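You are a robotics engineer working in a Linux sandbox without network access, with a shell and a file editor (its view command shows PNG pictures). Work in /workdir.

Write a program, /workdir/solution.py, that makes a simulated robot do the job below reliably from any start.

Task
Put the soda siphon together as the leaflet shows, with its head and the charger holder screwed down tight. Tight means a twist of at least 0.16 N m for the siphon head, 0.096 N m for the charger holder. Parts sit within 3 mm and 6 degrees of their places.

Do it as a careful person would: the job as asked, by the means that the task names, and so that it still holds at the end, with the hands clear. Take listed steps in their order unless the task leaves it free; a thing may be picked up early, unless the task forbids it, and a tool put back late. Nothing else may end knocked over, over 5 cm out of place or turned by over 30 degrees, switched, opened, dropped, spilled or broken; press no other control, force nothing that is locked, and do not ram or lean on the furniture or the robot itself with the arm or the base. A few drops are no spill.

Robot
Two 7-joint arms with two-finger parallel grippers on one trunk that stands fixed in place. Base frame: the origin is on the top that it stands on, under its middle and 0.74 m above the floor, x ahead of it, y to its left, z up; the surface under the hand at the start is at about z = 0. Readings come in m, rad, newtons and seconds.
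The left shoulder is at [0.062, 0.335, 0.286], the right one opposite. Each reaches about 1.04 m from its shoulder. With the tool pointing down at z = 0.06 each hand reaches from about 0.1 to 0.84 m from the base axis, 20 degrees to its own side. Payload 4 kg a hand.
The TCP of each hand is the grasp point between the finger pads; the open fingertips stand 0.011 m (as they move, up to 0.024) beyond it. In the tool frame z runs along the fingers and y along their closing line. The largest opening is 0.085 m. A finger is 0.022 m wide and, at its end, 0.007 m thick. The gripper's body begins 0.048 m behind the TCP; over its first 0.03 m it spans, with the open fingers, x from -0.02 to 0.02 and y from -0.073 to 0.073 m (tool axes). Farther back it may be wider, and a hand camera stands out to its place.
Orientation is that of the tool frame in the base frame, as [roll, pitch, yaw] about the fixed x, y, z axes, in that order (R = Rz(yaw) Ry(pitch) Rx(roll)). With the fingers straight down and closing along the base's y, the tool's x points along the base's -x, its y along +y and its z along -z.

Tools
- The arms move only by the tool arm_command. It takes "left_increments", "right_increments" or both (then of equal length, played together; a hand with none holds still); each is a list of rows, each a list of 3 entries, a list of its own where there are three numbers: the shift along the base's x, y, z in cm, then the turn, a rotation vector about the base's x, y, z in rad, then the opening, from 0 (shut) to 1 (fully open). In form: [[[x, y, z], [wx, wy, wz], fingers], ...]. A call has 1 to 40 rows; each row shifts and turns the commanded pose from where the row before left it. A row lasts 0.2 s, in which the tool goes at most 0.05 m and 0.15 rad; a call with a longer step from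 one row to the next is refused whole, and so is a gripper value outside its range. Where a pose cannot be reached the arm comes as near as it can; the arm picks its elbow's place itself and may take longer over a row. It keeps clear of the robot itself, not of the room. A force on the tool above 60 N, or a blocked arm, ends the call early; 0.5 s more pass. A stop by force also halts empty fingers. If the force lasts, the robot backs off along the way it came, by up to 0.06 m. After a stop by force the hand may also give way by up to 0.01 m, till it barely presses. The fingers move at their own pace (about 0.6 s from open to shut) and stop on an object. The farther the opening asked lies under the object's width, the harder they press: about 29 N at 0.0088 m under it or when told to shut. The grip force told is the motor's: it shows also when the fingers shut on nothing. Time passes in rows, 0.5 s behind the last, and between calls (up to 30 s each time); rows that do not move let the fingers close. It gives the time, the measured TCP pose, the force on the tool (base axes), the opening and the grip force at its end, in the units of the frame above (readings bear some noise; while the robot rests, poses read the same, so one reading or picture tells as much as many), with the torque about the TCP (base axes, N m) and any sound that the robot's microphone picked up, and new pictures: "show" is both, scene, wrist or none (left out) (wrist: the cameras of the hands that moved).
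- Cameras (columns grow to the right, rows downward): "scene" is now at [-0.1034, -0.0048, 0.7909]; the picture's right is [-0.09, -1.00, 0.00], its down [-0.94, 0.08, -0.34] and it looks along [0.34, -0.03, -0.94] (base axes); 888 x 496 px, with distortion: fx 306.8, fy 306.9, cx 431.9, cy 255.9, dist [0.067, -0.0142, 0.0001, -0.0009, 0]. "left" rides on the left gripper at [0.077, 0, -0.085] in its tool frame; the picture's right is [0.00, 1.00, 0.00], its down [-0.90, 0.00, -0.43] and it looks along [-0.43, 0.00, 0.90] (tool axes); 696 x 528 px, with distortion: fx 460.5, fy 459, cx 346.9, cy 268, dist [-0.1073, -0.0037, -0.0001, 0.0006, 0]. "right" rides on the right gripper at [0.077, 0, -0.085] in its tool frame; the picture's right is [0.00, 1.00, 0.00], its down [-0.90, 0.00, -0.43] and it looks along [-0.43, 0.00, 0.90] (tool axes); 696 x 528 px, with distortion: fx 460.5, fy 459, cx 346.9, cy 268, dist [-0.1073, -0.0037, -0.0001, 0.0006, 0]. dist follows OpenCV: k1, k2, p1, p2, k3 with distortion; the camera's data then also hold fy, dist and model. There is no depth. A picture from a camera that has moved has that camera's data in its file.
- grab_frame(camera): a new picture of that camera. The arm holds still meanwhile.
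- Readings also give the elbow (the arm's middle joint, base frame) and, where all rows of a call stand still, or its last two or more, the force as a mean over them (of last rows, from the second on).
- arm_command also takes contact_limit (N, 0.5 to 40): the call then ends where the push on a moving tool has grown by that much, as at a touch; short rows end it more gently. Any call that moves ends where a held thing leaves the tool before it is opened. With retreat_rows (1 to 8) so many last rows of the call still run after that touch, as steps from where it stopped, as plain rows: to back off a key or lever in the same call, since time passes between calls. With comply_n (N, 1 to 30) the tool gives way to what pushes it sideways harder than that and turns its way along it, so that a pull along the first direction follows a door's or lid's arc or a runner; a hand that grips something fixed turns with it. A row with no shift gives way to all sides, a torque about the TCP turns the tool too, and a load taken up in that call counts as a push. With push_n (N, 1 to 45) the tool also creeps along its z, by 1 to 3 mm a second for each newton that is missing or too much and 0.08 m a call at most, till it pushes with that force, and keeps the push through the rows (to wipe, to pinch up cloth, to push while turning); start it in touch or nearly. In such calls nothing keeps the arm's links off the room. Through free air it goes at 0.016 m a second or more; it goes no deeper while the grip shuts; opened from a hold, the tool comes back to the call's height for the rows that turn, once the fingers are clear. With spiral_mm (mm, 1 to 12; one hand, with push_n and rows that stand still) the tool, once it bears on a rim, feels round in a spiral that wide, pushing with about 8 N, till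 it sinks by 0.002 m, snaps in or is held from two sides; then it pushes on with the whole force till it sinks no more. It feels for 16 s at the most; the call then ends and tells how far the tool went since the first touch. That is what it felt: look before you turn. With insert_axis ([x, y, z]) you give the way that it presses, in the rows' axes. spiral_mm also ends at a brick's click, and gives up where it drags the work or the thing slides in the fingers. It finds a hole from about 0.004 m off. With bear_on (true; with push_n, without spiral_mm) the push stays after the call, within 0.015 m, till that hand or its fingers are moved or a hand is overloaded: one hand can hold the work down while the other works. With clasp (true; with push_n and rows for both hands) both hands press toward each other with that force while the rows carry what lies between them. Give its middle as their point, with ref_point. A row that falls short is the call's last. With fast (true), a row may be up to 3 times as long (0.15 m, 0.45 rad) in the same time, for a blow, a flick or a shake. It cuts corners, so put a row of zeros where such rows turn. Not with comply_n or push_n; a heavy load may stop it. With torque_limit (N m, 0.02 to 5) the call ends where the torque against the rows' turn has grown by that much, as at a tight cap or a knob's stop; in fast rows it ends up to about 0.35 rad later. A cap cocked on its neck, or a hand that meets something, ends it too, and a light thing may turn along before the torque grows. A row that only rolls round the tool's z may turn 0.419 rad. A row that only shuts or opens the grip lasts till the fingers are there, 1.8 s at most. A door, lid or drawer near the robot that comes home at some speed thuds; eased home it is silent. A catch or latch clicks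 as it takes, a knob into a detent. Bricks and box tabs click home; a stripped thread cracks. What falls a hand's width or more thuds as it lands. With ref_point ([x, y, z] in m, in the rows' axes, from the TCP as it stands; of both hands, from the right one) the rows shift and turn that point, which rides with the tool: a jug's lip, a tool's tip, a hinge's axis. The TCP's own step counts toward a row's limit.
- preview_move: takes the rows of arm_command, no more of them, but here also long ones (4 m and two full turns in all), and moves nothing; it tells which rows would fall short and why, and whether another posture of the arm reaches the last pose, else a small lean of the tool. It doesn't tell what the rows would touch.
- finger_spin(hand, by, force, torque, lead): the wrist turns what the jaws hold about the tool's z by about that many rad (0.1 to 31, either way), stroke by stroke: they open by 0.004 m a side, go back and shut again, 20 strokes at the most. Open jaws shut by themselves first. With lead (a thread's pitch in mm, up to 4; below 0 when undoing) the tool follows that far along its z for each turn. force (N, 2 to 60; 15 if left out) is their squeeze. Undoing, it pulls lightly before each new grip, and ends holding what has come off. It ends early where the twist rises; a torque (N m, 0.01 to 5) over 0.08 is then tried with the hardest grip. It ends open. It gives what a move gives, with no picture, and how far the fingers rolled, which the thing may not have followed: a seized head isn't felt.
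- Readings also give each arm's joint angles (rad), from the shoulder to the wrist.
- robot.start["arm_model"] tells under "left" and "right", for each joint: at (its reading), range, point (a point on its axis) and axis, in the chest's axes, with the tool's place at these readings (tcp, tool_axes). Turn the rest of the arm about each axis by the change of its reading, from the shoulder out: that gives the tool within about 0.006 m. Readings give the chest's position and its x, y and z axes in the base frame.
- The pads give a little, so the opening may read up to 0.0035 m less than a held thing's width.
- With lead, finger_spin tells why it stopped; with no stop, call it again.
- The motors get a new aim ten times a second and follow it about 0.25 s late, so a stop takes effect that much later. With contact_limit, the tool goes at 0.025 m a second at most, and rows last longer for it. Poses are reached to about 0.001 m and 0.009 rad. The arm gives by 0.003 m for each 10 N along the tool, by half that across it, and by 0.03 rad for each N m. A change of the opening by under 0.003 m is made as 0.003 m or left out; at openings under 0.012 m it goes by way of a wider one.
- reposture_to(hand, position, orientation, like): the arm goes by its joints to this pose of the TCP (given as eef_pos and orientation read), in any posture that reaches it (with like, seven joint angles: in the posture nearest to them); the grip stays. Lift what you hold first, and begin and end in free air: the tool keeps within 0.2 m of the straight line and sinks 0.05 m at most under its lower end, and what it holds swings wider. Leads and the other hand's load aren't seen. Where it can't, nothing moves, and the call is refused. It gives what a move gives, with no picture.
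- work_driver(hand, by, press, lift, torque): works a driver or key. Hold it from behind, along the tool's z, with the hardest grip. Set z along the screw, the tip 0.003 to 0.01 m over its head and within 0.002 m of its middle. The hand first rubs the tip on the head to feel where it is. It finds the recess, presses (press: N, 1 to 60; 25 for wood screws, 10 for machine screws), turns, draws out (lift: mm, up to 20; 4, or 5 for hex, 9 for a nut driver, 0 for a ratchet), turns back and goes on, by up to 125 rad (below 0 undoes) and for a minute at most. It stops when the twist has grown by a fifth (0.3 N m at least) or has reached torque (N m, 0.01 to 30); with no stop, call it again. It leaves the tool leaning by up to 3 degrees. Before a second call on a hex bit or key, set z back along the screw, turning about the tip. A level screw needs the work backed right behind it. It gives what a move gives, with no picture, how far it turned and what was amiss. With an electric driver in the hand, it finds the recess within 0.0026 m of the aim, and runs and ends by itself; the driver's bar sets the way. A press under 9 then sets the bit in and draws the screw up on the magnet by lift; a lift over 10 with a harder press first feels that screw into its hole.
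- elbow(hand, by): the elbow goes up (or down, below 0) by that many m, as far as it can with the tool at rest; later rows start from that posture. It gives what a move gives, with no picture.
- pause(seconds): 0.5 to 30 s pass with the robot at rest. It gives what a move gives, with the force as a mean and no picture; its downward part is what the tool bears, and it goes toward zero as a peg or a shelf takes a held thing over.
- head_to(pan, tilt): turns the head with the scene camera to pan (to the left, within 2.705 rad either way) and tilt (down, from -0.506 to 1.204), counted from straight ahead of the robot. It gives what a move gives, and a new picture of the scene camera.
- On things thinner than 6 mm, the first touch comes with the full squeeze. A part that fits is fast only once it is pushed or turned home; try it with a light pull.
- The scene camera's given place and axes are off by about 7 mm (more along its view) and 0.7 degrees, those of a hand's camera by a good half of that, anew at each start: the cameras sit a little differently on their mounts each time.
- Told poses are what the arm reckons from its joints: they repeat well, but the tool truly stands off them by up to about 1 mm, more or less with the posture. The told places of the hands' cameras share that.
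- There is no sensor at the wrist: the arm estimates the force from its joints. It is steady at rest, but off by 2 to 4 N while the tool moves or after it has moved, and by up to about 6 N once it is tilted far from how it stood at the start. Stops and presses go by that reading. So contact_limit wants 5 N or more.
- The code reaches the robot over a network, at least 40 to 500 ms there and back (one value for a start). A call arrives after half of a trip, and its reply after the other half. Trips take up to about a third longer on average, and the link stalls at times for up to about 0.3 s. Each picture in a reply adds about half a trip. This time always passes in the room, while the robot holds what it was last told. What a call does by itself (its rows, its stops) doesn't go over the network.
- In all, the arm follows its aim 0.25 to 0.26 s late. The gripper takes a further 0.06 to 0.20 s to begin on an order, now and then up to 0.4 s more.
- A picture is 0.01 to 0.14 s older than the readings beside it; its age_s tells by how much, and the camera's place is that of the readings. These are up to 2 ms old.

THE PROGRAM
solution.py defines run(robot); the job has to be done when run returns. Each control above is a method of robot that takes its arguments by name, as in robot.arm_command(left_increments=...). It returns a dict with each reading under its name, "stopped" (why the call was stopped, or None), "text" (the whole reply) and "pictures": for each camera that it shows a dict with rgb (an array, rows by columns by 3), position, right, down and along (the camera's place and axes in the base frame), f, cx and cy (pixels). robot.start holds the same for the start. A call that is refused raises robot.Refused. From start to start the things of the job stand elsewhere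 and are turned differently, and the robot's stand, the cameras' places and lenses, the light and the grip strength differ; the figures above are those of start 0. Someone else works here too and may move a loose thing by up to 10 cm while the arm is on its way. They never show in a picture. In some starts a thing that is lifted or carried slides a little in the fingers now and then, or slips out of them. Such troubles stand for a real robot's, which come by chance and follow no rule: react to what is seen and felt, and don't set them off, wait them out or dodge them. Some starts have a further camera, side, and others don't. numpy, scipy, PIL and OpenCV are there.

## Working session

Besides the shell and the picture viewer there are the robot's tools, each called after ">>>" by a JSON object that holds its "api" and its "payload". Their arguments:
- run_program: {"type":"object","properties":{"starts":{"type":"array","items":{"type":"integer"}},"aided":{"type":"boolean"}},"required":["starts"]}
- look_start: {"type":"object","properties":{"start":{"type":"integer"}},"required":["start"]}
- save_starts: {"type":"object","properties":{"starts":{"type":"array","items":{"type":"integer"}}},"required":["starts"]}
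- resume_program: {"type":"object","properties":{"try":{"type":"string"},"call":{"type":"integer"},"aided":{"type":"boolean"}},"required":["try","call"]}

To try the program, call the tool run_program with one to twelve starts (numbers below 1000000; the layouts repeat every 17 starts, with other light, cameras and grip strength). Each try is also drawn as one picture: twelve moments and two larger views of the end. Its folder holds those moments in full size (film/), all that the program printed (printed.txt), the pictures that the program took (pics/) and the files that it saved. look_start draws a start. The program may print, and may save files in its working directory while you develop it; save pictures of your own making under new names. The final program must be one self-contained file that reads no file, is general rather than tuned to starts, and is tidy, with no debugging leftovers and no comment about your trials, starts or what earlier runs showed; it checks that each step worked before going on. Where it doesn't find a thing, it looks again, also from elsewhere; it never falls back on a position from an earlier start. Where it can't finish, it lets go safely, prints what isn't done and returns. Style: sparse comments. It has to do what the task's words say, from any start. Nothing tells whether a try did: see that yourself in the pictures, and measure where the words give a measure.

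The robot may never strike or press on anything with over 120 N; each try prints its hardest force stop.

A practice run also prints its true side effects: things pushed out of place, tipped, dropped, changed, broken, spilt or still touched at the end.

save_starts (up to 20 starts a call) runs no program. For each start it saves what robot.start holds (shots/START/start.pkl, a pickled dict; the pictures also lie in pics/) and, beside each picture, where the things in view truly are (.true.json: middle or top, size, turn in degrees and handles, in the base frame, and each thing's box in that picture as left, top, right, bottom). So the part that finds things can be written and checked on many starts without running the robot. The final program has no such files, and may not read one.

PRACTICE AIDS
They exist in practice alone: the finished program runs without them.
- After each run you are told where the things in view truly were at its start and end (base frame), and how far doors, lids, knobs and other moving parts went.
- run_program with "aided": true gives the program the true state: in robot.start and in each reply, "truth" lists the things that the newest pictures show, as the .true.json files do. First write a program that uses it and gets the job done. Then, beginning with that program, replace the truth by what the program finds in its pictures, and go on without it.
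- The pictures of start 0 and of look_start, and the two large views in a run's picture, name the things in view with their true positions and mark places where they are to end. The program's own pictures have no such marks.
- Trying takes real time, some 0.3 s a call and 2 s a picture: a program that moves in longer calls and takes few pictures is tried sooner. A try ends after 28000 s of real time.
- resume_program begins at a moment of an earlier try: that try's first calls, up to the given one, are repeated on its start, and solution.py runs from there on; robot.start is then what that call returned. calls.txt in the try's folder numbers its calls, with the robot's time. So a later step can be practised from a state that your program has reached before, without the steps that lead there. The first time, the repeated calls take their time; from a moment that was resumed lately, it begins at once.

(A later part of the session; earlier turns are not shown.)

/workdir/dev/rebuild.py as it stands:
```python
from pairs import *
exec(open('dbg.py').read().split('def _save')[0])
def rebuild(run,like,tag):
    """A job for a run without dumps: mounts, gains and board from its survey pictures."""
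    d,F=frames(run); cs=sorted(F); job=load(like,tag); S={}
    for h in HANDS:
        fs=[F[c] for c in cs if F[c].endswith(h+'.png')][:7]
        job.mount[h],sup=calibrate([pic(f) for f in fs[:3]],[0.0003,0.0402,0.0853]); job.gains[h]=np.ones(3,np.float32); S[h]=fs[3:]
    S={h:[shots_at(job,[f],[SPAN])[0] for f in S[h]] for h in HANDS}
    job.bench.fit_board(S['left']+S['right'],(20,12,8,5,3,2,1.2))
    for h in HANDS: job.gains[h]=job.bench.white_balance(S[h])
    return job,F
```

```bash
cd /workdir && cat src/90_job.py
```

```text
# ---------------------------------------------------------------- the job

# What each part goes onto, and heights of its lower end over the bottle's foot: where it first meets something,
# where it enters its fit, where it comes to rest, and where it is screwed down to; then its pitch and twist.
Place = namedtuple('Place', 'onto top rim rest tight pitch twist', defaults=(None, None, None))
PLACES = {
    COLLAR: Place(BOTTLE, 0.162, 0.162, 0.13),
    SLEEVE: Place(BOTTLE, 0.162, 0.162, 0.12),
    TUBE: Place(SLEEVE, 0.17, 0.17, 0.016),
    SEAL: Place(TUBE, 0.18, 0.18, 0.17),
    HEAD: Place(BOTTLE, 0.18, 0.162, 0.155, 0.146, 0.003, 0.16),
    CHARGER: Place(HEAD, 0.224, 0.224, 0.198),
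    HOLDER: Place(HEAD, 0.263, 0.224, 0.217, 0.208, 0.002, 0.096),
}
SPIN_TWIST = 0.2
WORK_SPOT = np.array([0.31, 0.0])
BEARABLE = 1.1


class Misplaced(Setback):
    """A part is on the bottle, but not in its place."""


def upright(height, like):
    """A pose on the bottle's axis, turned about it like another."""
    return Pose(height * UP, np.eye(3)).spun_like(like)


class Job(Worker):
    def __init__(self, robot):
        super().__init__(robot)
        self.seated, self.done, self.tries = set(), set(), Counter()
        self.bearable = BEARABLE

    def awkwardness(self, spots):
        """How badly a place suits two hands working on the bottle."""
        return 12 * np.maximum(np.linalg.norm((spots[..., :2] - WORK_SPOT) * [1, 0.7], axis=-1) - 0.03, 0)

    def ready_bottle(self):
        """Sees to it that the bottle stands squarely where both hands can work on it."""
        bench = self.bench
        self.find(BOTTLE)
        if BOTTLE in bench.loose:
            pose = bench.loose[BOTTLE]
            square = pose.axis[2] > 0.999 and abs(bench.off_board(pose.p)) > BOTTLE.radius - 0.004
            if square and self.awkwardness(pose.p) < self.bearable:
                return
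            self.pick(BOTTLE)
        self.put_down(self.hand_with(BOTTLE), self.awkwardness)
        self.bearable = max(BEARABLE, self.awkwardness(bench.loose[BOTTLE].p) + 0.3)

    def bring(self, kind, hand):
        """Carries a part over the bottle. Returns the plan, or None if it can't be fitted as it is held."""
        bench, body, place, (_, grasp, held) = self.bench, self.body, PLACES[kind], self.held[hand]
        self.tries[grasp] += 1
        lean = np.arctan2(-held.axis[0], -held.axis[2])
        if self.tries[grasp] % 4 == 0 or not (grasp.proper and grasp.placeable and -0.6 < lean < 1.2):
            return None
        bottle, room, plans = bench.loose[BOTTLE], bench.room(), []
        for spin in np.arange(16) * np.pi / 8:
            way = [bottle @ Pose(z * UP, turn(spin * UP)) @ held.inv() for z in (place.top + 0.035, place.rim, place.rest)]
            way.append(way[-1].along(-0.05))
            if clearance(room, way, hand_balls(grasp.width + 0.006)).min() > -0.001 and way[0].axis[2] < 0.05:
                plans.append(Plan(self.penalty(hand, way[0]), hand, way))
        plan = body.choose(plans, room)
        if plan:
            self.swing_load(plan)
        return plan

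    def watch(self, hand, point, way=()):
        """Brings the other hand's camera to see a point from the side. Returns the hands that have it in view."""
        bench, body, watcher = self.bench, self.body, OTHER[hand]
        room = bench.room() + body.taken(hand, body.joints(hand), way)
        own = unit(((body.pose(hand) @ MOUNT).p - point) * [1, 1, 0])
        side = NORTH if watcher == 'left' else -NORTH

        def dislike(back):
            return 2 * (back @ own) ** 2 + 3 * max(back @ own, 0) ** 2 + 1.5 * max(0.6 - back @ side, 0)
        for _ in range(3):
            plans = self.viewpoints(point, 0.24, (1.2, 1.0, 0.8), [watcher], room, bench.clutter(BOTTLE) + body.screen(hand), dislike)
            plan = body.choose(plans, room, alone=False)
            if plan is None:
                break
            with suppress(Blocked):
                self.go(plan, alone=False)
                self.open_wide(watcher)
                return [hand, watcher]
        body.travel(watcher, body.parked(watcher), bench.room())
        return [hand]

    def measure(self, kind, hands):
        """Measures the held part and what it is to go onto. Returns the part's pose and the middle of the opening for it."""
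        bench, hand, onto = self.bench, hands[0], PLACES[kind].onto
        shots = [self.holding_shot(hand), *map(self.shot, hands[1:])]
        if not bench.locate(shots, kind.shape.at(shots[0].tool @ self.held[hand].pose)):
            self.forget(BOTTLE, shots[-1])
        if not self.recheck_hold(hand, *shots):
            self.failed.append((hand, shots[0].tool))
            raise Setback(f'the {kind.name} does not show in the fingers')
        part, under, top = shots[0].tool @ self.held[hand].pose, bench.pose(onto), onto.height * UP
        if onto is not BOTTLE:
            found = bench.inspect(onto, shots, play=0.0005, tilt=0.005, cover=kind.shape.at(part))
            if found.support > 0.4 and np.linalg.norm((found.pose.map(top) - under.map(top))[:2]) < 0.002:
                under = found.pose
        return part, under.map(top)

    def line_up(self, kind, hands, height, aside=np.zeros(3)):
        """Sets the held part squarely over its place, at a height. Returns how far off it was."""
        part, mouth = self.measure(kind, hands)
        bottle, held = self.bench.loose[BOTTLE], self.held[hands[0]].pose
        square = part if kind.ring and angle_between(part.axis, bottle.axis) < 0.05 else bottle
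        goal = Pose(mouth + aside + (height - bottle.unmap(mouth)[2]) * bottle.axis, square.R).spun_like(part)
        lag = ((self.body.aim[hands[0]] @ held).p - part.p) * [1, 1, 0]
        self.move(hands[0], goal.shifted(0.8 * np.clip(lag, -0.002, 0.002)) @ held.inv(), step=0.008)
        return np.linalg.norm(bottle.R.T[:2] @ (goal.p - part.p))

    def lower(self, kind, hands, height):
        """Lowers the lined-up part into its place. Returns whether it got there."""
        body, hand, place, bottle = self.body, hands[0], PLACES[kind], self.bench.loose[BOTTLE]
        for goal in [place.rim - 0.006] * (place.rim - place.rest > 0.009) + [place.rest]:
            end = body.aim[hand].shifted((goal - height - 0.001 * (goal == place.rest)) * bottle.axis)
            if height - goal < 0.015 or not body.line(hand, end.shifted(0.006 * bottle.axis), step=0.004, contact_limit=6):
                body.line(hand, end, step=0.0015, contact_limit=6)
            part, _ = self.measure(kind, hands)
            height = self.bench.loose[BOTTLE].unmap(part.p)[2]
            if height > goal + 0.0035 or angle_between(part.axis, bottle.axis) > 0.12:
                return False
        return True

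    def draw_out(self, hand, height):
        """Lifts the held part straight up till its lower end is at a height over the bottle's foot."""
        body = self.body
        rise = height + BOARD_TOP - (body.pose(hand) @ self.held[hand].pose).p[2]
        if rise > 0:
            body.line(hand, body.aim[hand].shifted(rise * UP), step=0.008)

    def insert(self, kind, hand, way):
        """Guides the part into its place, watched from more than one side if need be. Returns the hands that see it."""
        place = PLACES[kind]
        self.line_up(kind, [hand], place.top + 0.02)
        for attempt in range(6):
            if attempt % 2 == 0:
                hands = self.watch(hand, self.bench.loose[BOTTLE].map(place.rim * UP), way)
            if attempt == 0 and place.top > place.rim:
                self.line_up(kind, hands, place.top + 0.005)
            aside = 0.0008 * heading(0.9 * attempt) * (attempt % 2 and attempt > 1)
            for gap in (0.01, 0.006, 0.004, 0.003, 0.003):
                if self.line_up(kind, hands, place.rim + gap, aside) < 0.0006 and gap < 0.005:
                    break
            if self.lower(kind, hands, place.rim + gap):
                return hands
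            self.draw_out(hand, place.rim + 0.012)
            self.failed.append((hands[-1], self.body.pose(hands[-1])))
        self.failed.append((hand, way[0]))
        raise Setback(f'the {kind.name} does not go in')

    def seat(self, kind, hand):
        grasp = self.held[hand].grasp
        if kind is TUBE and grasp.placeable and not grasp.proper:
            self.tries[grasp] += 1
            hand = self.hand_over(hand) if self.tries[grasp] < 4 else hand
        plan = self.bring(kind, hand)
        if plan is None:
            self.put_down(hand)
            raise Setback(f'the {kind.name} needs another grip')
        try:
            hands = self.insert(kind, hand, plan.way)
        except Setback:
            if self.gripping(hand):
                self.draw_out(hand, PLACES[kind].top + 0.03)
            raise
        self.leave_on_bottle(hand)
        if not self.verify(kind, [self.shot(camera) for camera in hands]):
            self.look_over(kind)

    def leave_on_bottle(self, hand):
        kind = self.held[hand].kind
        pose = self.bench.loose[BOTTLE].inv() @ self.let_go(hand)
        self.bench.mounted[kind] = upright(PLACES[kind].rest, pose)

    def verify(self, kind, shots):
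        """Returns whether a part that was let go over the bottle is seen there. One that is stuck higher up is a setback."""
        bench, place = self.bench, PLACES[kind]
        pose = bench.mounted.pop(kind)
        located = bench.locate(shots, kind.shape.at(bench.loose[BOTTLE] @ pose))
        bench.mounted[kind] = pose
        if not located:
            self.forget(BOTTLE, shots[-1])
        lowest = place.tight or place.rest
        found = bench.inspect(kind, shots, [upright(z, pose) for z in np.arange(lowest - 0.002, place.rest + 0.004, 0.002)], tilt=0.03)
        presence = bench.presence(kind, found, shots)
        if presence < 0.7:
            tilts = [np.eye(3)] + [turn(0.2 * heading(a)) for a in np.arange(4) * np.pi / 2 if kind is not TUBE]
            starts = [upright(z, pose) @ Pose(np.zeros(3), tilt @ turn(spin * UP)) for z in np.arange(lowest, place.top + 0.008, 0.004)
                      for tilt in tilts for spin in (np.arange(12) * np.pi / 6 if kind is HEAD else (0,))]
            astray = bench.inspect(kind, shots, starts, play=0.005, tilt=0.2)
            if bench.presence(kind, astray, shots) > max(presence + 0.05, 0.45):
                found = astray
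            elif presence < 0.35:
                return False
        bench.mounted[kind] = pose = bench.loose[BOTTLE].inv() @ found.pose
        top = pose.map(kind.height * UP)
        if not lowest - 0.004 < top[2] - kind.height < place.rest + 0.0025 or pose.axis[2] < np.cos(0.09) or np.hypot(*top[:2]) > 0.004:
            raise Misplaced(f'the {kind.name} is not in its place')
        bench.mounted[kind] = upright(np.clip(pose.p[2], lowest, place.rest), pose)
        self.seated.add(kind)
        return True

    def plan_screwing(self, kind):
        """Plans for one hand to steady the bottle and for the other to take the part from above."""
        bench, body, pairs = self.bench, self.body, []
        holds = body_grasps((80, 85, 90, -85), (0.07, 0.09, 0.1, 0.108))
        gaps = clearance(SWEEP, [grasp.tool for grasp in holds], hand_balls(0.06)).min(axis=1)
        holds = self.grasp_plans(BOTTLE, [grasp for grasp, gap in zip(holds, gaps) if gap > 0.01], HANDS)
        for hand in HANDS:
            turning = body.choose(self.grasp_plans(kind, top_grasps(kind), [hand]), bench.room())
            if turning:
                on = turning.way[-1]
                rolls = [on.rolled(-angle) for angle in np.arange(1, 6) * np.pi / 3]
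                taken = body.taken(hand, turning.posture, [*turning.way, *rolls])
                plans = [plan for plan in holds if plan.hand != hand and clearance(taken, plan.way[1:], hand_balls(SPAN)).min() > 0.015]
                steadying = body.choose(plans, bench.room() + taken)
                if steadying:
                    pairs.append((steadying, turning))
        if not pairs:
            self.bearable = 0
            raise Setback(f'no way to hold the bottle and turn the {kind.name}')
        return min(pairs, key=lambda pair: pair[0].cost + pair[1].cost)

    def height_on_thread(self, kind, hand):
        """Looks at the part between the open fingers, notes how it sits now and where the bottle has crept. Returns its height."""
        bench, place = self.bench, PLACES[kind]
        spins = np.arange(24) * np.pi / 12 if kind is HEAD else (0,)
        starts = [Pose(z * UP, turn(spin * UP)) for z in np.arange(place.tight, place.rest + 0.001, 0.003) for spin in spins]
        found = bench.inspect(kind, [self.shot(hand)], starts, tilt=0.01)
        if found.support < 0.3:
            self.seated.discard(kind)
            raise Setback(f'the {kind.name} is not between the fingers')
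        pose = bench.loose[BOTTLE].inv() @ found.pose
        bench.loose[BOTTLE] @= ORIGIN.shifted(pose.map(kind.height * UP) * [1, 1, 0])
        bench.mounted[kind] = upright(pose.p[2], pose)
        return pose.p[2]

    def spin(self, kind, hand, turns):
        body, place = self.body, PLACES[kind]
        reply = body.call('finger_spin', hand=hand, by=2 * np.pi * turns, force=25, torque=SPIN_TWIST * (1 if turns > 0 else 3),
                          lead=1000 * place.pitch * np.sign(turns))
        body.aim[hand], body.asked[hand] = body.pose(hand), body.opening(hand)
        return reply['stopped']

    def run_down(self, kind, hand):
        """Turns the part till the twist stops it twice running. One that stays high on its thread is undone again."""
        body, place, stops = self.body, PLACES[kind], 0
        height = self.height_on_thread(kind, hand)
        depth = height - body.pose(hand).p[2]
        for _ in range(12):
            stops = stops + 1 if self.spin(kind, hand, 1) else 0
            height = self.height_on_thread(kind, hand)
            if stops == 2 or height - body.pose(hand).p[2] > depth + 0.005:
                break
        if height > place.tight + 0.0045:
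            self.seated.discard(kind)
            self.spin(kind, hand, -0.5 - max(place.rest - height, 0) / place.pitch)
            raise Setback(f'the {kind.name} does not go down its thread')
        if stops < 2:
            raise Setback(f'the {kind.name} does not get tight')

    def plan_leverage(self, hand):
        """Plans a grip on the head's body, between spout and lever, which can twist twice as hard as one on its stub."""
        self.bench.find_spout(self.shot(hand))
        plans = []
        for plan in self.grasp_plans(HEAD, [Grasp(HEAD, side, 0, 0, 0.022, (0.024, 0.045)) for side in (0, np.pi)], [hand]):
            overhead, outside, on = plan.way
            plans.append(plan._replace(way=[overhead, outside, on.rolled(0.66), on]))
        return self.body.choose(plans, self.bench.room(), alone=False)

    def tighten(self, kind, hand):
        """Turns the part in slow strokes, in the hardest grip, till double the twist asked for has stopped it twice."""
        body, wide, stops = self.body, self.body.asked[hand], 0
        for _ in range(6):
            body.grip(hand, 0)
            stopped = body.line(hand, body.aim[hand].rolled(0.11), arc=0.012, torque_limit=2 * PLACES[kind].twist)
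            body.grip(hand, wide)
            stops += 'torque' in (stopped or '')
            if stops == 2:
                return
        raise Setback(f'the {kind.name} does not get tight')

    def work_on(self, plan, action):
        self.reach(plan.grasp.kind, plan, alone=False)
        try:
            action(plan.grasp.kind, plan.hand)
        finally:
            self.back_out(plan)

    def screw(self, kind):
        bench, place = self.bench, PLACES[kind]
        steadying, turning = self.plan_screwing(kind)
        self.reach(BOTTLE, steadying)
        self.squeeze(steadying)
        try:
            self.work_on(turning, self.run_down)
            if kind is HEAD and (levering := self.plan_leverage(turning.hand)):
                self.work_on(levering, self.tighten)
        finally:
            self.back_out(steadying)
        self.look_over(kind)
        if bench.mounted[kind].p[2] > place.tight + 0.002:
            raise Setback(f'the {kind.name} is not fully down')
        bench.mounted[kind] = upright(place.tight, bench.mounted[kind])

    def look_over(self, kind):
        """Checks a part on the bottle from two sides."""
        self.seated.discard(kind)
        top = self.bench.loose[BOTTLE].map(PLACES[kind].rim * UP)
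        shots = [self.shot(self.view(top, [hand], (1.0, 0.8, 0.6), 0.28)) for hand in HANDS]
        if not self.verify(kind, shots):
            self.forget(kind, shots[-1])

    def fit_part(self, kind):
        bench = self.bench
        for hand in [hand for hand, held in self.held.items() if held.kind not in (kind, BOTTLE)]:
            self.put_down(hand)
        self.ready_bottle()
        if kind in bench.mounted and kind not in self.seated:
            with suppress(Misplaced):
                self.look_over(kind)
        if kind not in self.seated:
            self.find(kind)
            self.seat(kind, self.hand_with(kind) or self.pick(kind))
        if PLACES[kind].twist:
            self.screw(kind)
        self.done.add(kind)

    def recover(self):
        """Opens a hand that has lost its part. A part lost over the bottle is looked for there first."""
        bench = self.bench
        for hand, (kind, _, held) in list(self.held.items()):
            if not self.gripping(hand):
                lost = (self.body.pose(hand) @ held).p
                if BOTTLE in bench.loose and np.linalg.norm((lost - bench.loose[BOTTLE].p)[:2]) < 0.03:
                    self.leave_on_bottle(hand)
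                else:
                    bench.lost[kind] = self.let_go(hand).p

    def persist(self, step, *arguments, patience=20):
        """Does a step, and after a setback does it again."""
        while True:
            try:
                return step(*arguments)
            except (Setback, self.body.robot.Refused) as trouble:
                patience -= 10 if isinstance(trouble, Lost) else 1
                self.recover()
                if patience <= 0:
                    raise

    def assemble(self):
        self.persist(self.survey, patience=3)
        for kind in self.missing():
            with suppress(Setback):
                self.find(kind)
        for kind in PLACES:
            self.persist(self.fit_part, kind)

    def withdraw(self):
        """Puts down what is still held and takes both hands away."""
        body, refusals = self.body, (Setback, self.body.robot.Refused)
        for hand in list(self.held):
            with suppress(*refusals):
                self.put_down(hand)
            if hand in self.held:
                body.line(hand, body.aim[hand].shifted(-body.aim[hand].p[2] * UP), step=0.01, contact_limit=6)
                self.let_go(hand)
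        for hand in HANDS * bool(self.bench):
            with suppress(*refusals):
                self.persist(self.park, hand, patience=3)


def run(robot):
    job = Job(robot)
    try:
        job.assemble()
    except Exception as trouble:
        print(f'Stopped: {trouble}.')
    job.withdraw()
    left = [kind.name for kind in PLACES if kind not in job.done]
    print(f'Not done: {", ".join(left)}.' if left else 'The siphon is put together, with head and charger holder tight.')
```

```bash
cd /workdir && tail -45 runs/048_start277/calls.txt | cut -c1-200; ls runs/048_start277/pics | tail -20; cat dev/callpics.py; cat dev/t58.py; cat dev/t51.py; cat dev/t53.py
```

```text
262 443.3 s grab_frame
263 445.6 s arm_command
264 445.8 s grab_frame
265 446.2 s grab_frame
266 447.7 s arm_command
267 449.2 s arm_command
268 449.5 s grab_frame
269 449.9 s grab_frame
270 454.7 s reposture_to
271 458.0 s reposture_to
272 460.1 s reposture_to
273 460.4 s grab_frame
274 462.7 s arm_command
275 462.9 s grab_frame
276 464.8 s arm_command
277 467.0 s arm_command
278 468.3 s arm_command
279 469.5 s arm_command
280 469.7 s grab_frame
281 472.5 s arm_command
282 473.7 s arm_command
283 475.2 s arm_command
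284 478.3 s reposture_to
285 481.1 s reposture_to
286 490.6 s reposture_to
287 490.9 s grab_frame
288 496.3 s reposture_to
289 500.3 s reposture_to
290 505.0 s reposture_to
291 509.8 s reposture_to
292 510.1 s grab_frame
293 512.3 s arm_command
294 512.5 s grab_frame
295 514.7 s arm_command
296 516.8 s arm_command
297 518.2 s arm_command
298 519.4 s arm_command
299 519.6 s grab_frame
300 522.0 s arm_command
301 523.6 s arm_command
302 525.1 s arm_command
303 526.9 s reposture_to
304 531.8 s reposture_to
305 536.8 s reposture_to
306 537.9 s reposture_to
301_right.json
301_right.png
305_left.json
305_left.png
306_right.json
306_right.png
310_left.json
310_left.png
312_left.json
312_left.png
317_left.json
317_left.png
325_right.json
325_right.png
331_left.json
331_left.png
333_left.json
333_left.png
338_left.json
338_left.png
import sys,glob,os
run=sys.argv[1]; lo,hi=int(sys.argv[2]),int(sys.argv[3])
L=[l.split() for l in open(run+'/calls.txt')]
g=[int(l[0]) for l in L if l[3]=='grab_frame']
P=sorted((p for p in glob.glob(run+'/pics/*.png') if not os.path.basename(p).startswith('000')),key=lambda p:int(os.path.basename(p).split('_')[0]))
assert len(P)==len(g),(len(P),len(g))
print(' '.join(p for c,p in zip(g,P) if lo<=c<=hi))
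from t51 import *
import sol
job,F,S,last=survey('047_start274'); B=job.bench; B.spot(KINDS,S); print(B.loose[HEAD].p)
pickle.dump(dict(board=(B.board.p,B.board.R),loose={k.name:(p.p,p.R) for k,p in B.loose.items()},mount={h:(m.p,m.R) for h,m in job.mount.items()},gains=job.gains,last=last,F=F),open('s274.pkl','wb'))
from rebuild import *
def survey(run):
    d,F=frames(run); cs=sorted(F)
    job=load('032_start146','seal')
    B=job.bench=Bench(ORIGIN,job.body.frame)
    p=pic(F[1]); s=Shot(p,told_eye(p)); B.board=find_board(s); B.fit_board([s],(8,5,3,2))
    S={}
    for h in HANDS:
        fs=[F[c] for c in cs if F[c].endswith(h+'.png')][:7]
        job.mount[h],sup=calibrate([pic(f) for f in fs[:3]],[0.0003,0.0402,0.0853]); job.gains[h]=np.ones(3,np.float32); S[h]=fs[3:]
    last=[c for c in cs if F[c]==S['right'][-1]][0]
    S={h:[shots_at(job,[f],[SPAN])[0] for f in S[h]] for h in HANDS}
    B.fit_board(S['left']+S['right'],(20,12,8,5,3,2,1.2))
    for h in HANDS:
        job.gains[h]=B.white_balance(S[h])
        for s in S[h]: s.gains=job.gains[h]
    return job,F,S['left']+S['right'],last
if __name__=='__main__':
    job,F,S,last=survey('046_start257'); B=job.bench; ims=[]
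    for c in (44,53,50,282):
        s=shots_at(job,[F[c]],[SPAN])[0]
        f=B.refit(BOTTLE,Pose([0.124,-0.187,0],np.eye(3)),[s])
        P,uv,n,_=s.outline(BOTTLE.shape.at(f.pose),f.pose.map(BOTTLE.body.middle),B.clutter(BOTTLE))
        off,st=s.edges(uv,n,1.2); L=f.pose.unmap(P); key=np.c_[np.hypot(L[:,0],L[:,1]),L[:,2]].round(4)*1000
        print(c,f.support,[(tuple(k.round(1)),int((key==k).all(1).sum()),round(float(st[(key==k).all(1)].mean()),2)) for k in np.unique(key,axis=0) if (key==k).all(1).sum()>3])
        m=s.project(f.pose.map(0.12*UP)[None])[0].astype(int); im=cv2.resize(s.rgb[m[1]-90:m[1]+90,m[0]-90:m[0]+90].astype(np.uint8)[...,::-1],None,fx=2.7,fy=2.7,interpolation=cv2.INTER_CUBIC)
        for u,w in zip(uv,st): cv2.circle(im,tuple(((u-m+90.5)*2.7).astype(int).tolist()),1,(0,255,0) if w>0.5 else (255,128,0),-1)
        ims.append(im)
    cv2.imwrite('/tmp/a.png',np.hstack(ims))
from t51 import *
from multiprocessing import Pool
R=pickle.load(open('surveys.pkl','rb'))
def restore(run):
    v=R[run]; job=load('032_start146','seal'); B=job.bench=Bench(Pose(*v['board']),job.body.frame)
    B.loose={K[k]:Pose(*p) for k,p in v['loose'].items()}; B.lead={k:0.05 for k in KINDS}
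    job.mount={h:Pose(*m) for h,m in v['mount'].items()}; job.gains=v['gains']
    return job,v['F'],v['last']
def one(run):
    job,F,last=restore(run); B=job.bench; out=[]
    for c in sorted(F):
        if c<8 or 'scene' in F[c]: continue
        s=shots_at(job,[F[c]],[SPAN])[0]
        for k,p in B.loose.items():
            m=p.map(k.body.middle)
            if not s.shows(m[None],border=30)[0]: continue
            uv=s.project(m[None])[0]
            if abs(uv[0]-347)>130: continue
            f=B.refit(k,p,[s]); back=s.eye.p-m
            out.append((run,k.name,c,F[c],f.support,f.colour,f.seen,np.linalg.norm(f.pose.map(k.body.middle)-m),np.linalg.norm(back),np.degrees(angle_between(back,UP)),p.axis[2],B.credible(k,f,0.3,True)))
    return out
if __name__=='__main__':
    with Pool(2) as P: O=sum(P.map(one,list(R)),[])
    pickle.dump(O,open('t53.pkl','wb'))
```

View /workdir/runs/048_start277/film.png

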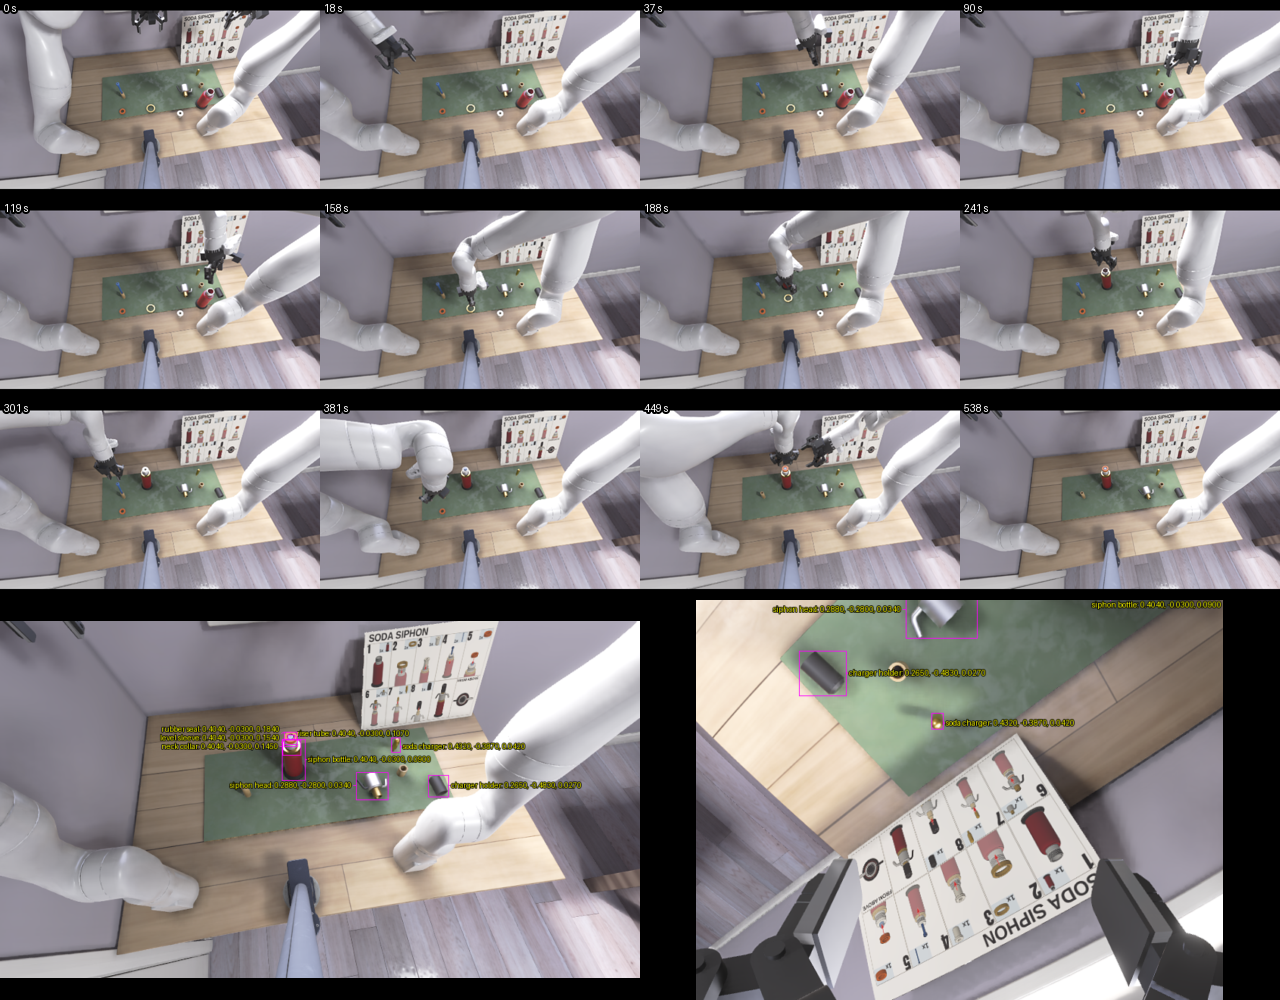

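```bash
cd /workdir && python3 dev/sheet.py /tmp/a.png 4 0.6 $(python3 dev/callpics.py runs/048_start277 272 307); python3 dev/callpics.py runs/048_start277 272 307; cat src/70_grasp.py; cat dev/rebuild.py; cat dev/t59.py
```

```text
runs/048_start277/pics/310_left.png runs/048_start277/pics/312_left.png runs/048_start277/pics/317_left.png runs/048_start277/pics/325_right.png runs/048_start277/pics/331_left.png runs/048_start277/pics/333_left.png runs/048_start277/pics/338_left.png


# ---------------------------------------------------------------- grasps

PAD_HALF = 0.011


class Grasp:
    """The tool's pose on a part: leaning from its axis toward one side, with the fingertips `beyond` past that axis."""

    def __init__(self, kind, side, lean, beyond, spare, band=None):
        self.kind, self.side, self.lean, self.spare, self.proper = kind, side, lean, spare, band is None
        low, high = self.band = kind.band if band is None else band
        self.width = kind.width_at((low + high) / 2)
        out = heading(side) * np.sign(lean or 1)
        along, across = -np.cos(lean) * UP - np.sin(lean) * heading(side), np.cos(lean) * heading(side) - np.sin(lean) * UP
        inset = 0.0015 + PAD_HALF * abs(np.sin(lean))
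        tip = (low + inset if abs(lean) < 1.6 else high - inset) * UP - beyond * out
        self.tool = Pose(tip - fingertip(self.width) * along, frame_about(along, across))
        line = self.tool.unmap(np.linspace(low, high, 25)[:, None] * UP)
        self.contact = (high - low) * np.mean((np.abs(line[:, 0]) < PAD_HALF - 0.001) & (line[:, 2] < fingertip(self.width) - 0.001))

    @property
    def opening(self):
        return min(SPAN, self.width + self.spare)

    @property
    def placeable(self):
        """Whether the grasp will do for fitting the part. A tube taken by its shaft goes by way of the other hand."""
        if self.kind is TUBE:
            return abs(self.lean) < 0.65 if self.proper else 0.06 < self.band[1] < 0.13 and abs(np.cos(self.lean)) < 0.3
        return -0.5 < self.lean < 1.1

    def way(self, pose):
        """The tool's poses on the way in: overhead, near, and on the part."""
        on = pose @ self.tool
        near = on.along(-0.05)
        return [near.shifted(0.07 * UP), near, on]


class Pinch(Grasp):
    """A grasp from end to end, with the middle of the pads `aside` of the axis."""

    def __init__(self, kind, side, beyond, aside, spare, flip):
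        super().__init__(kind, side, flip * np.pi / 2, beyond, spare, (0, kind.height))
        self.width, self.contact = kind.height, 0.005 + beyond - abs(aside) / 2
        across = heading(side + np.pi / 2)
        tool = Pose(kind.body.middle + aside * across, frame_about(-heading(side), flip * across))
        self.tool = tool.along(beyond - fingertip(self.width))

    def way(self, pose):
        return [(pose @ self.tool).along(-back) for back in (0.11, 0.05, 0)]


def grasps(kind, pose, leans=(0, 12, 25, 35, 45, 60, 75, 90, 110, 135, 155, 180), band=None):
    """Grasps that come from above, with the fingers closing about level."""
    upward = np.arctan2(*pose.R[2, 1::-1]) if abs(pose.axis[2]) < 0.99 else 0.0
    for side in upward + np.radians(np.arange(0, 360, 15)):
        for lean in np.radians(sorted({*leans, *(-a for a in leans if a < 180)})):
            along = pose.R @ (np.cos(lean) * UP + np.sin(lean) * heading(side))
            if along[2] > 0.5 and abs(pose.R[2] @ heading(side + np.pi / 2)) < 0.55:
                for beyond in {0.0, *(round(b * abs(np.sin(lean)), 4) for b in (0.005, 0.011))}:
                    yield from (Grasp(kind, side, lean, beyond, spare, band) for spare in (0.02, 0.009))


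def makeshift_grasps(kind, pose):
    """Grasps anywhere on a part, good only for getting it out of where it is."""
    for low in np.arange(0.006, kind.band[0] - 0.016, 0.02):
        yield from grasps(kind, pose, (45, 60, 75, 90, 105, 120, 135), (low, low + 0.018))
    if kind.height < SPAN - 0.005 and abs(pose.axis[2]) < 0.4:
        upward = np.arctan2(*pose.R[2, 1::-1])
        ways = product(upward + np.radians(np.arange(-60, 61, 15)), (0.002, 0.005, 0.011), (0, -0.006, 0.006), (0.02, 0.009), (-1, 1))
        yield from (Pinch(kind, *way) for way in ways)


def top_grasps(kind):
    return [Grasp(kind, side, 0, 0, 0.02) for side in np.arange(12) * np.pi / 6]


def body_grasps(leans, heights):
    return [Grasp(BOTTLE, side, lean, 0.008, 0.025, (z - 0.0125, z + 0.0125))
            for side in np.radians(np.arange(0, 360, 15)) for lean in np.radians(leans) for z in heights]


def clearance(shape, tools, balls):
    points = np.array([tool.map(balls[:, :3]) for tool in tools])
    return shape.distance(points, 0.08) - balls[:, 3]


def ranked_grasps(bench, kind, options, pose, true=None):
    """Those of the grasps that the hand has room for, with their costs, the best first."""
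    options = [grasp for grasp in options if grasp.contact > 0.0035]
    floor, clutter, own = bench.floor(), bench.obstacles(kind), bench.shape(kind).at(true or pose)
    ranked = {}
    for width, spare in {(grasp.width, grasp.spare) for grasp in options}:
        group = [grasp for grasp in options if (grasp.width, grasp.spare) == (width, spare)]
        ways = [grasp.way(pose) for grasp in group]
        shut, wide = hand_balls(width + 0.003), hand_balls(group[0].opening)
        slack = np.where(wide[:, 3] > 0, 0.004, 0.0)
        passing = [[way[2].toward(way[1], share) for way in ways] for share in (0, 0.3, 0.6, 1)]
        passing += [[way[1].toward(way[0], share) for way in ways] for share in (0.5, 1)]
        ground = np.minimum(clearance(floor, passing[0], shut) - slack, clearance(floor, passing[0], wide) - slack).min(axis=1)
        around = np.min([(clearance(clutter, tools, wide) - slack).min(axis=1) for tools in passing], axis=0)
        itself = np.min([clearance(own, passing[0], shut).min(axis=1)] + [clearance(own, tools, wide).min(axis=1) for tools in passing], axis=0)
        for grasp, way, under, beside, on in zip(group, ways, ground, around, itself):
            if under > 0.0005 and beside > 0.002 and on > 0.0005:
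                cost = (1.2 * abs(grasp.lean) + 5 * (not grasp.placeable) + 1.2 * abs(way[2].R[2, 1]) + 60 * max(0.014 - beside, 0)
                        + 0.3 * (spare < 0.015) + max(1 - grasp.contact / min(0.018, 0.7 * np.ptp(kind.band)), 0)
                        + 3 * max(0.72 + way[2].axis[2], 0))
                if cost < ranked.get(key := (grasp.side, grasp.lean, grasp.band[0]), (np.inf,))[0]:
                    ranked[key] = cost, grasp
    return sorted(ranked.values(), key=lambda entry: entry[0])
from pairs import *
exec(open('dbg.py').read().split('def _save')[0])
def rebuild(run,like,tag):
    """A job for a run without dumps: mounts, gains and board from its survey pictures."""
    d,F=frames(run); cs=sorted(F); job=load(like,tag); S={}
    for h in HANDS:
        fs=[F[c] for c in cs if F[c].endswith(h+'.png')][:7]
        job.mount[h],sup=calibrate([pic(f) for f in fs[:3]],[0.0003,0.0402,0.0853]); job.gains[h]=np.ones(3,np.float32); S[h]=fs[3:]
    S={h:[shots_at(job,[f],[SPAN])[0] for f in S[h]] for h in HANDS}
    job.bench.fit_board(S['left']+S['right'],(20,12,8,5,3,2,1.2))
    for h in HANDS: job.gains[h]=job.bench.white_balance(S[h])
    return job,F
import t53
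from t53 import *
import sol
t53.R['047_start274']=pickle.load(open('s274.pkl','rb'))
job,F,_=restore('047_start274'); B=job.bench
for n in ('check_hold','gripping','shot'): job.__dict__.pop(n,None)
for c in (213,215): print('track',B.track(HEAD,shots_at(job,[F[c]],[0.045])[0]))
head=B.loose.pop(HEAD)
T=lambda c: told_eye(pic(F[c]))@MOUNT.inv()
on=T(220).shifted(-0.015*UP); before=on.inv()@head
B.loose={BOTTLE:Pose([0.344,-0.124,0.009],np.eye(3))}; B.mounted={k:Pose(PLACES[k].rest*UP,np.eye(3)) for k in (COLLAR,SLEEVE,TUBE,SEAL)}
_fit=sol.fit; L=[]
def f(*a,**k): r=_fit(*a,**k); L.append(round(r.support,2)); return r
sol.fit=f
def lean(h): return round(np.degrees(np.arctan2(-h.axis[0],-h.axis[2])),1)
g=Grasp(HEAD,0,np.radians(60),0.004,0.02); ims=[]
exec(open('dbg.py').read().split('def _save')[0].replace('_fit=fit;',''))
def check(cs,pose):
    job.hold('right',Held(HEAD,g,pose)); L.clear(); t=time.time(); S=shots_at(job,[F[c] for c in cs],[0.0255,SPAN])
    ok=job.check_hold('right',*S); h=job.held['right'].pose
    line=h.map(np.linspace(0.054,0.078,25)[:,None]*UP); contact=24*np.mean((np.abs(line[:,0])<PAD_HALF-0.001)&(line[:,2]<fingertip(0.0268)-0.001))
    print(cs,ok,'lean',lean(pose),'->',lean(h),'contact mm',contact,L,round(time.time()-t,1),'s')
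    p=S[0].tool@h; ims.append(_overlay(S[-1],[HEAD.shape.at(p)],p.map(HEAD.body.middle),0.07/S[-1].pixel_size(p.p))[...,::-1]); return h
h=check([220],before)
for cs in ([226],[229,230],[232,233],[312,313]): check(cs,h)
cv2.imwrite('/tmp/a.png',np.hstack(ims))
```

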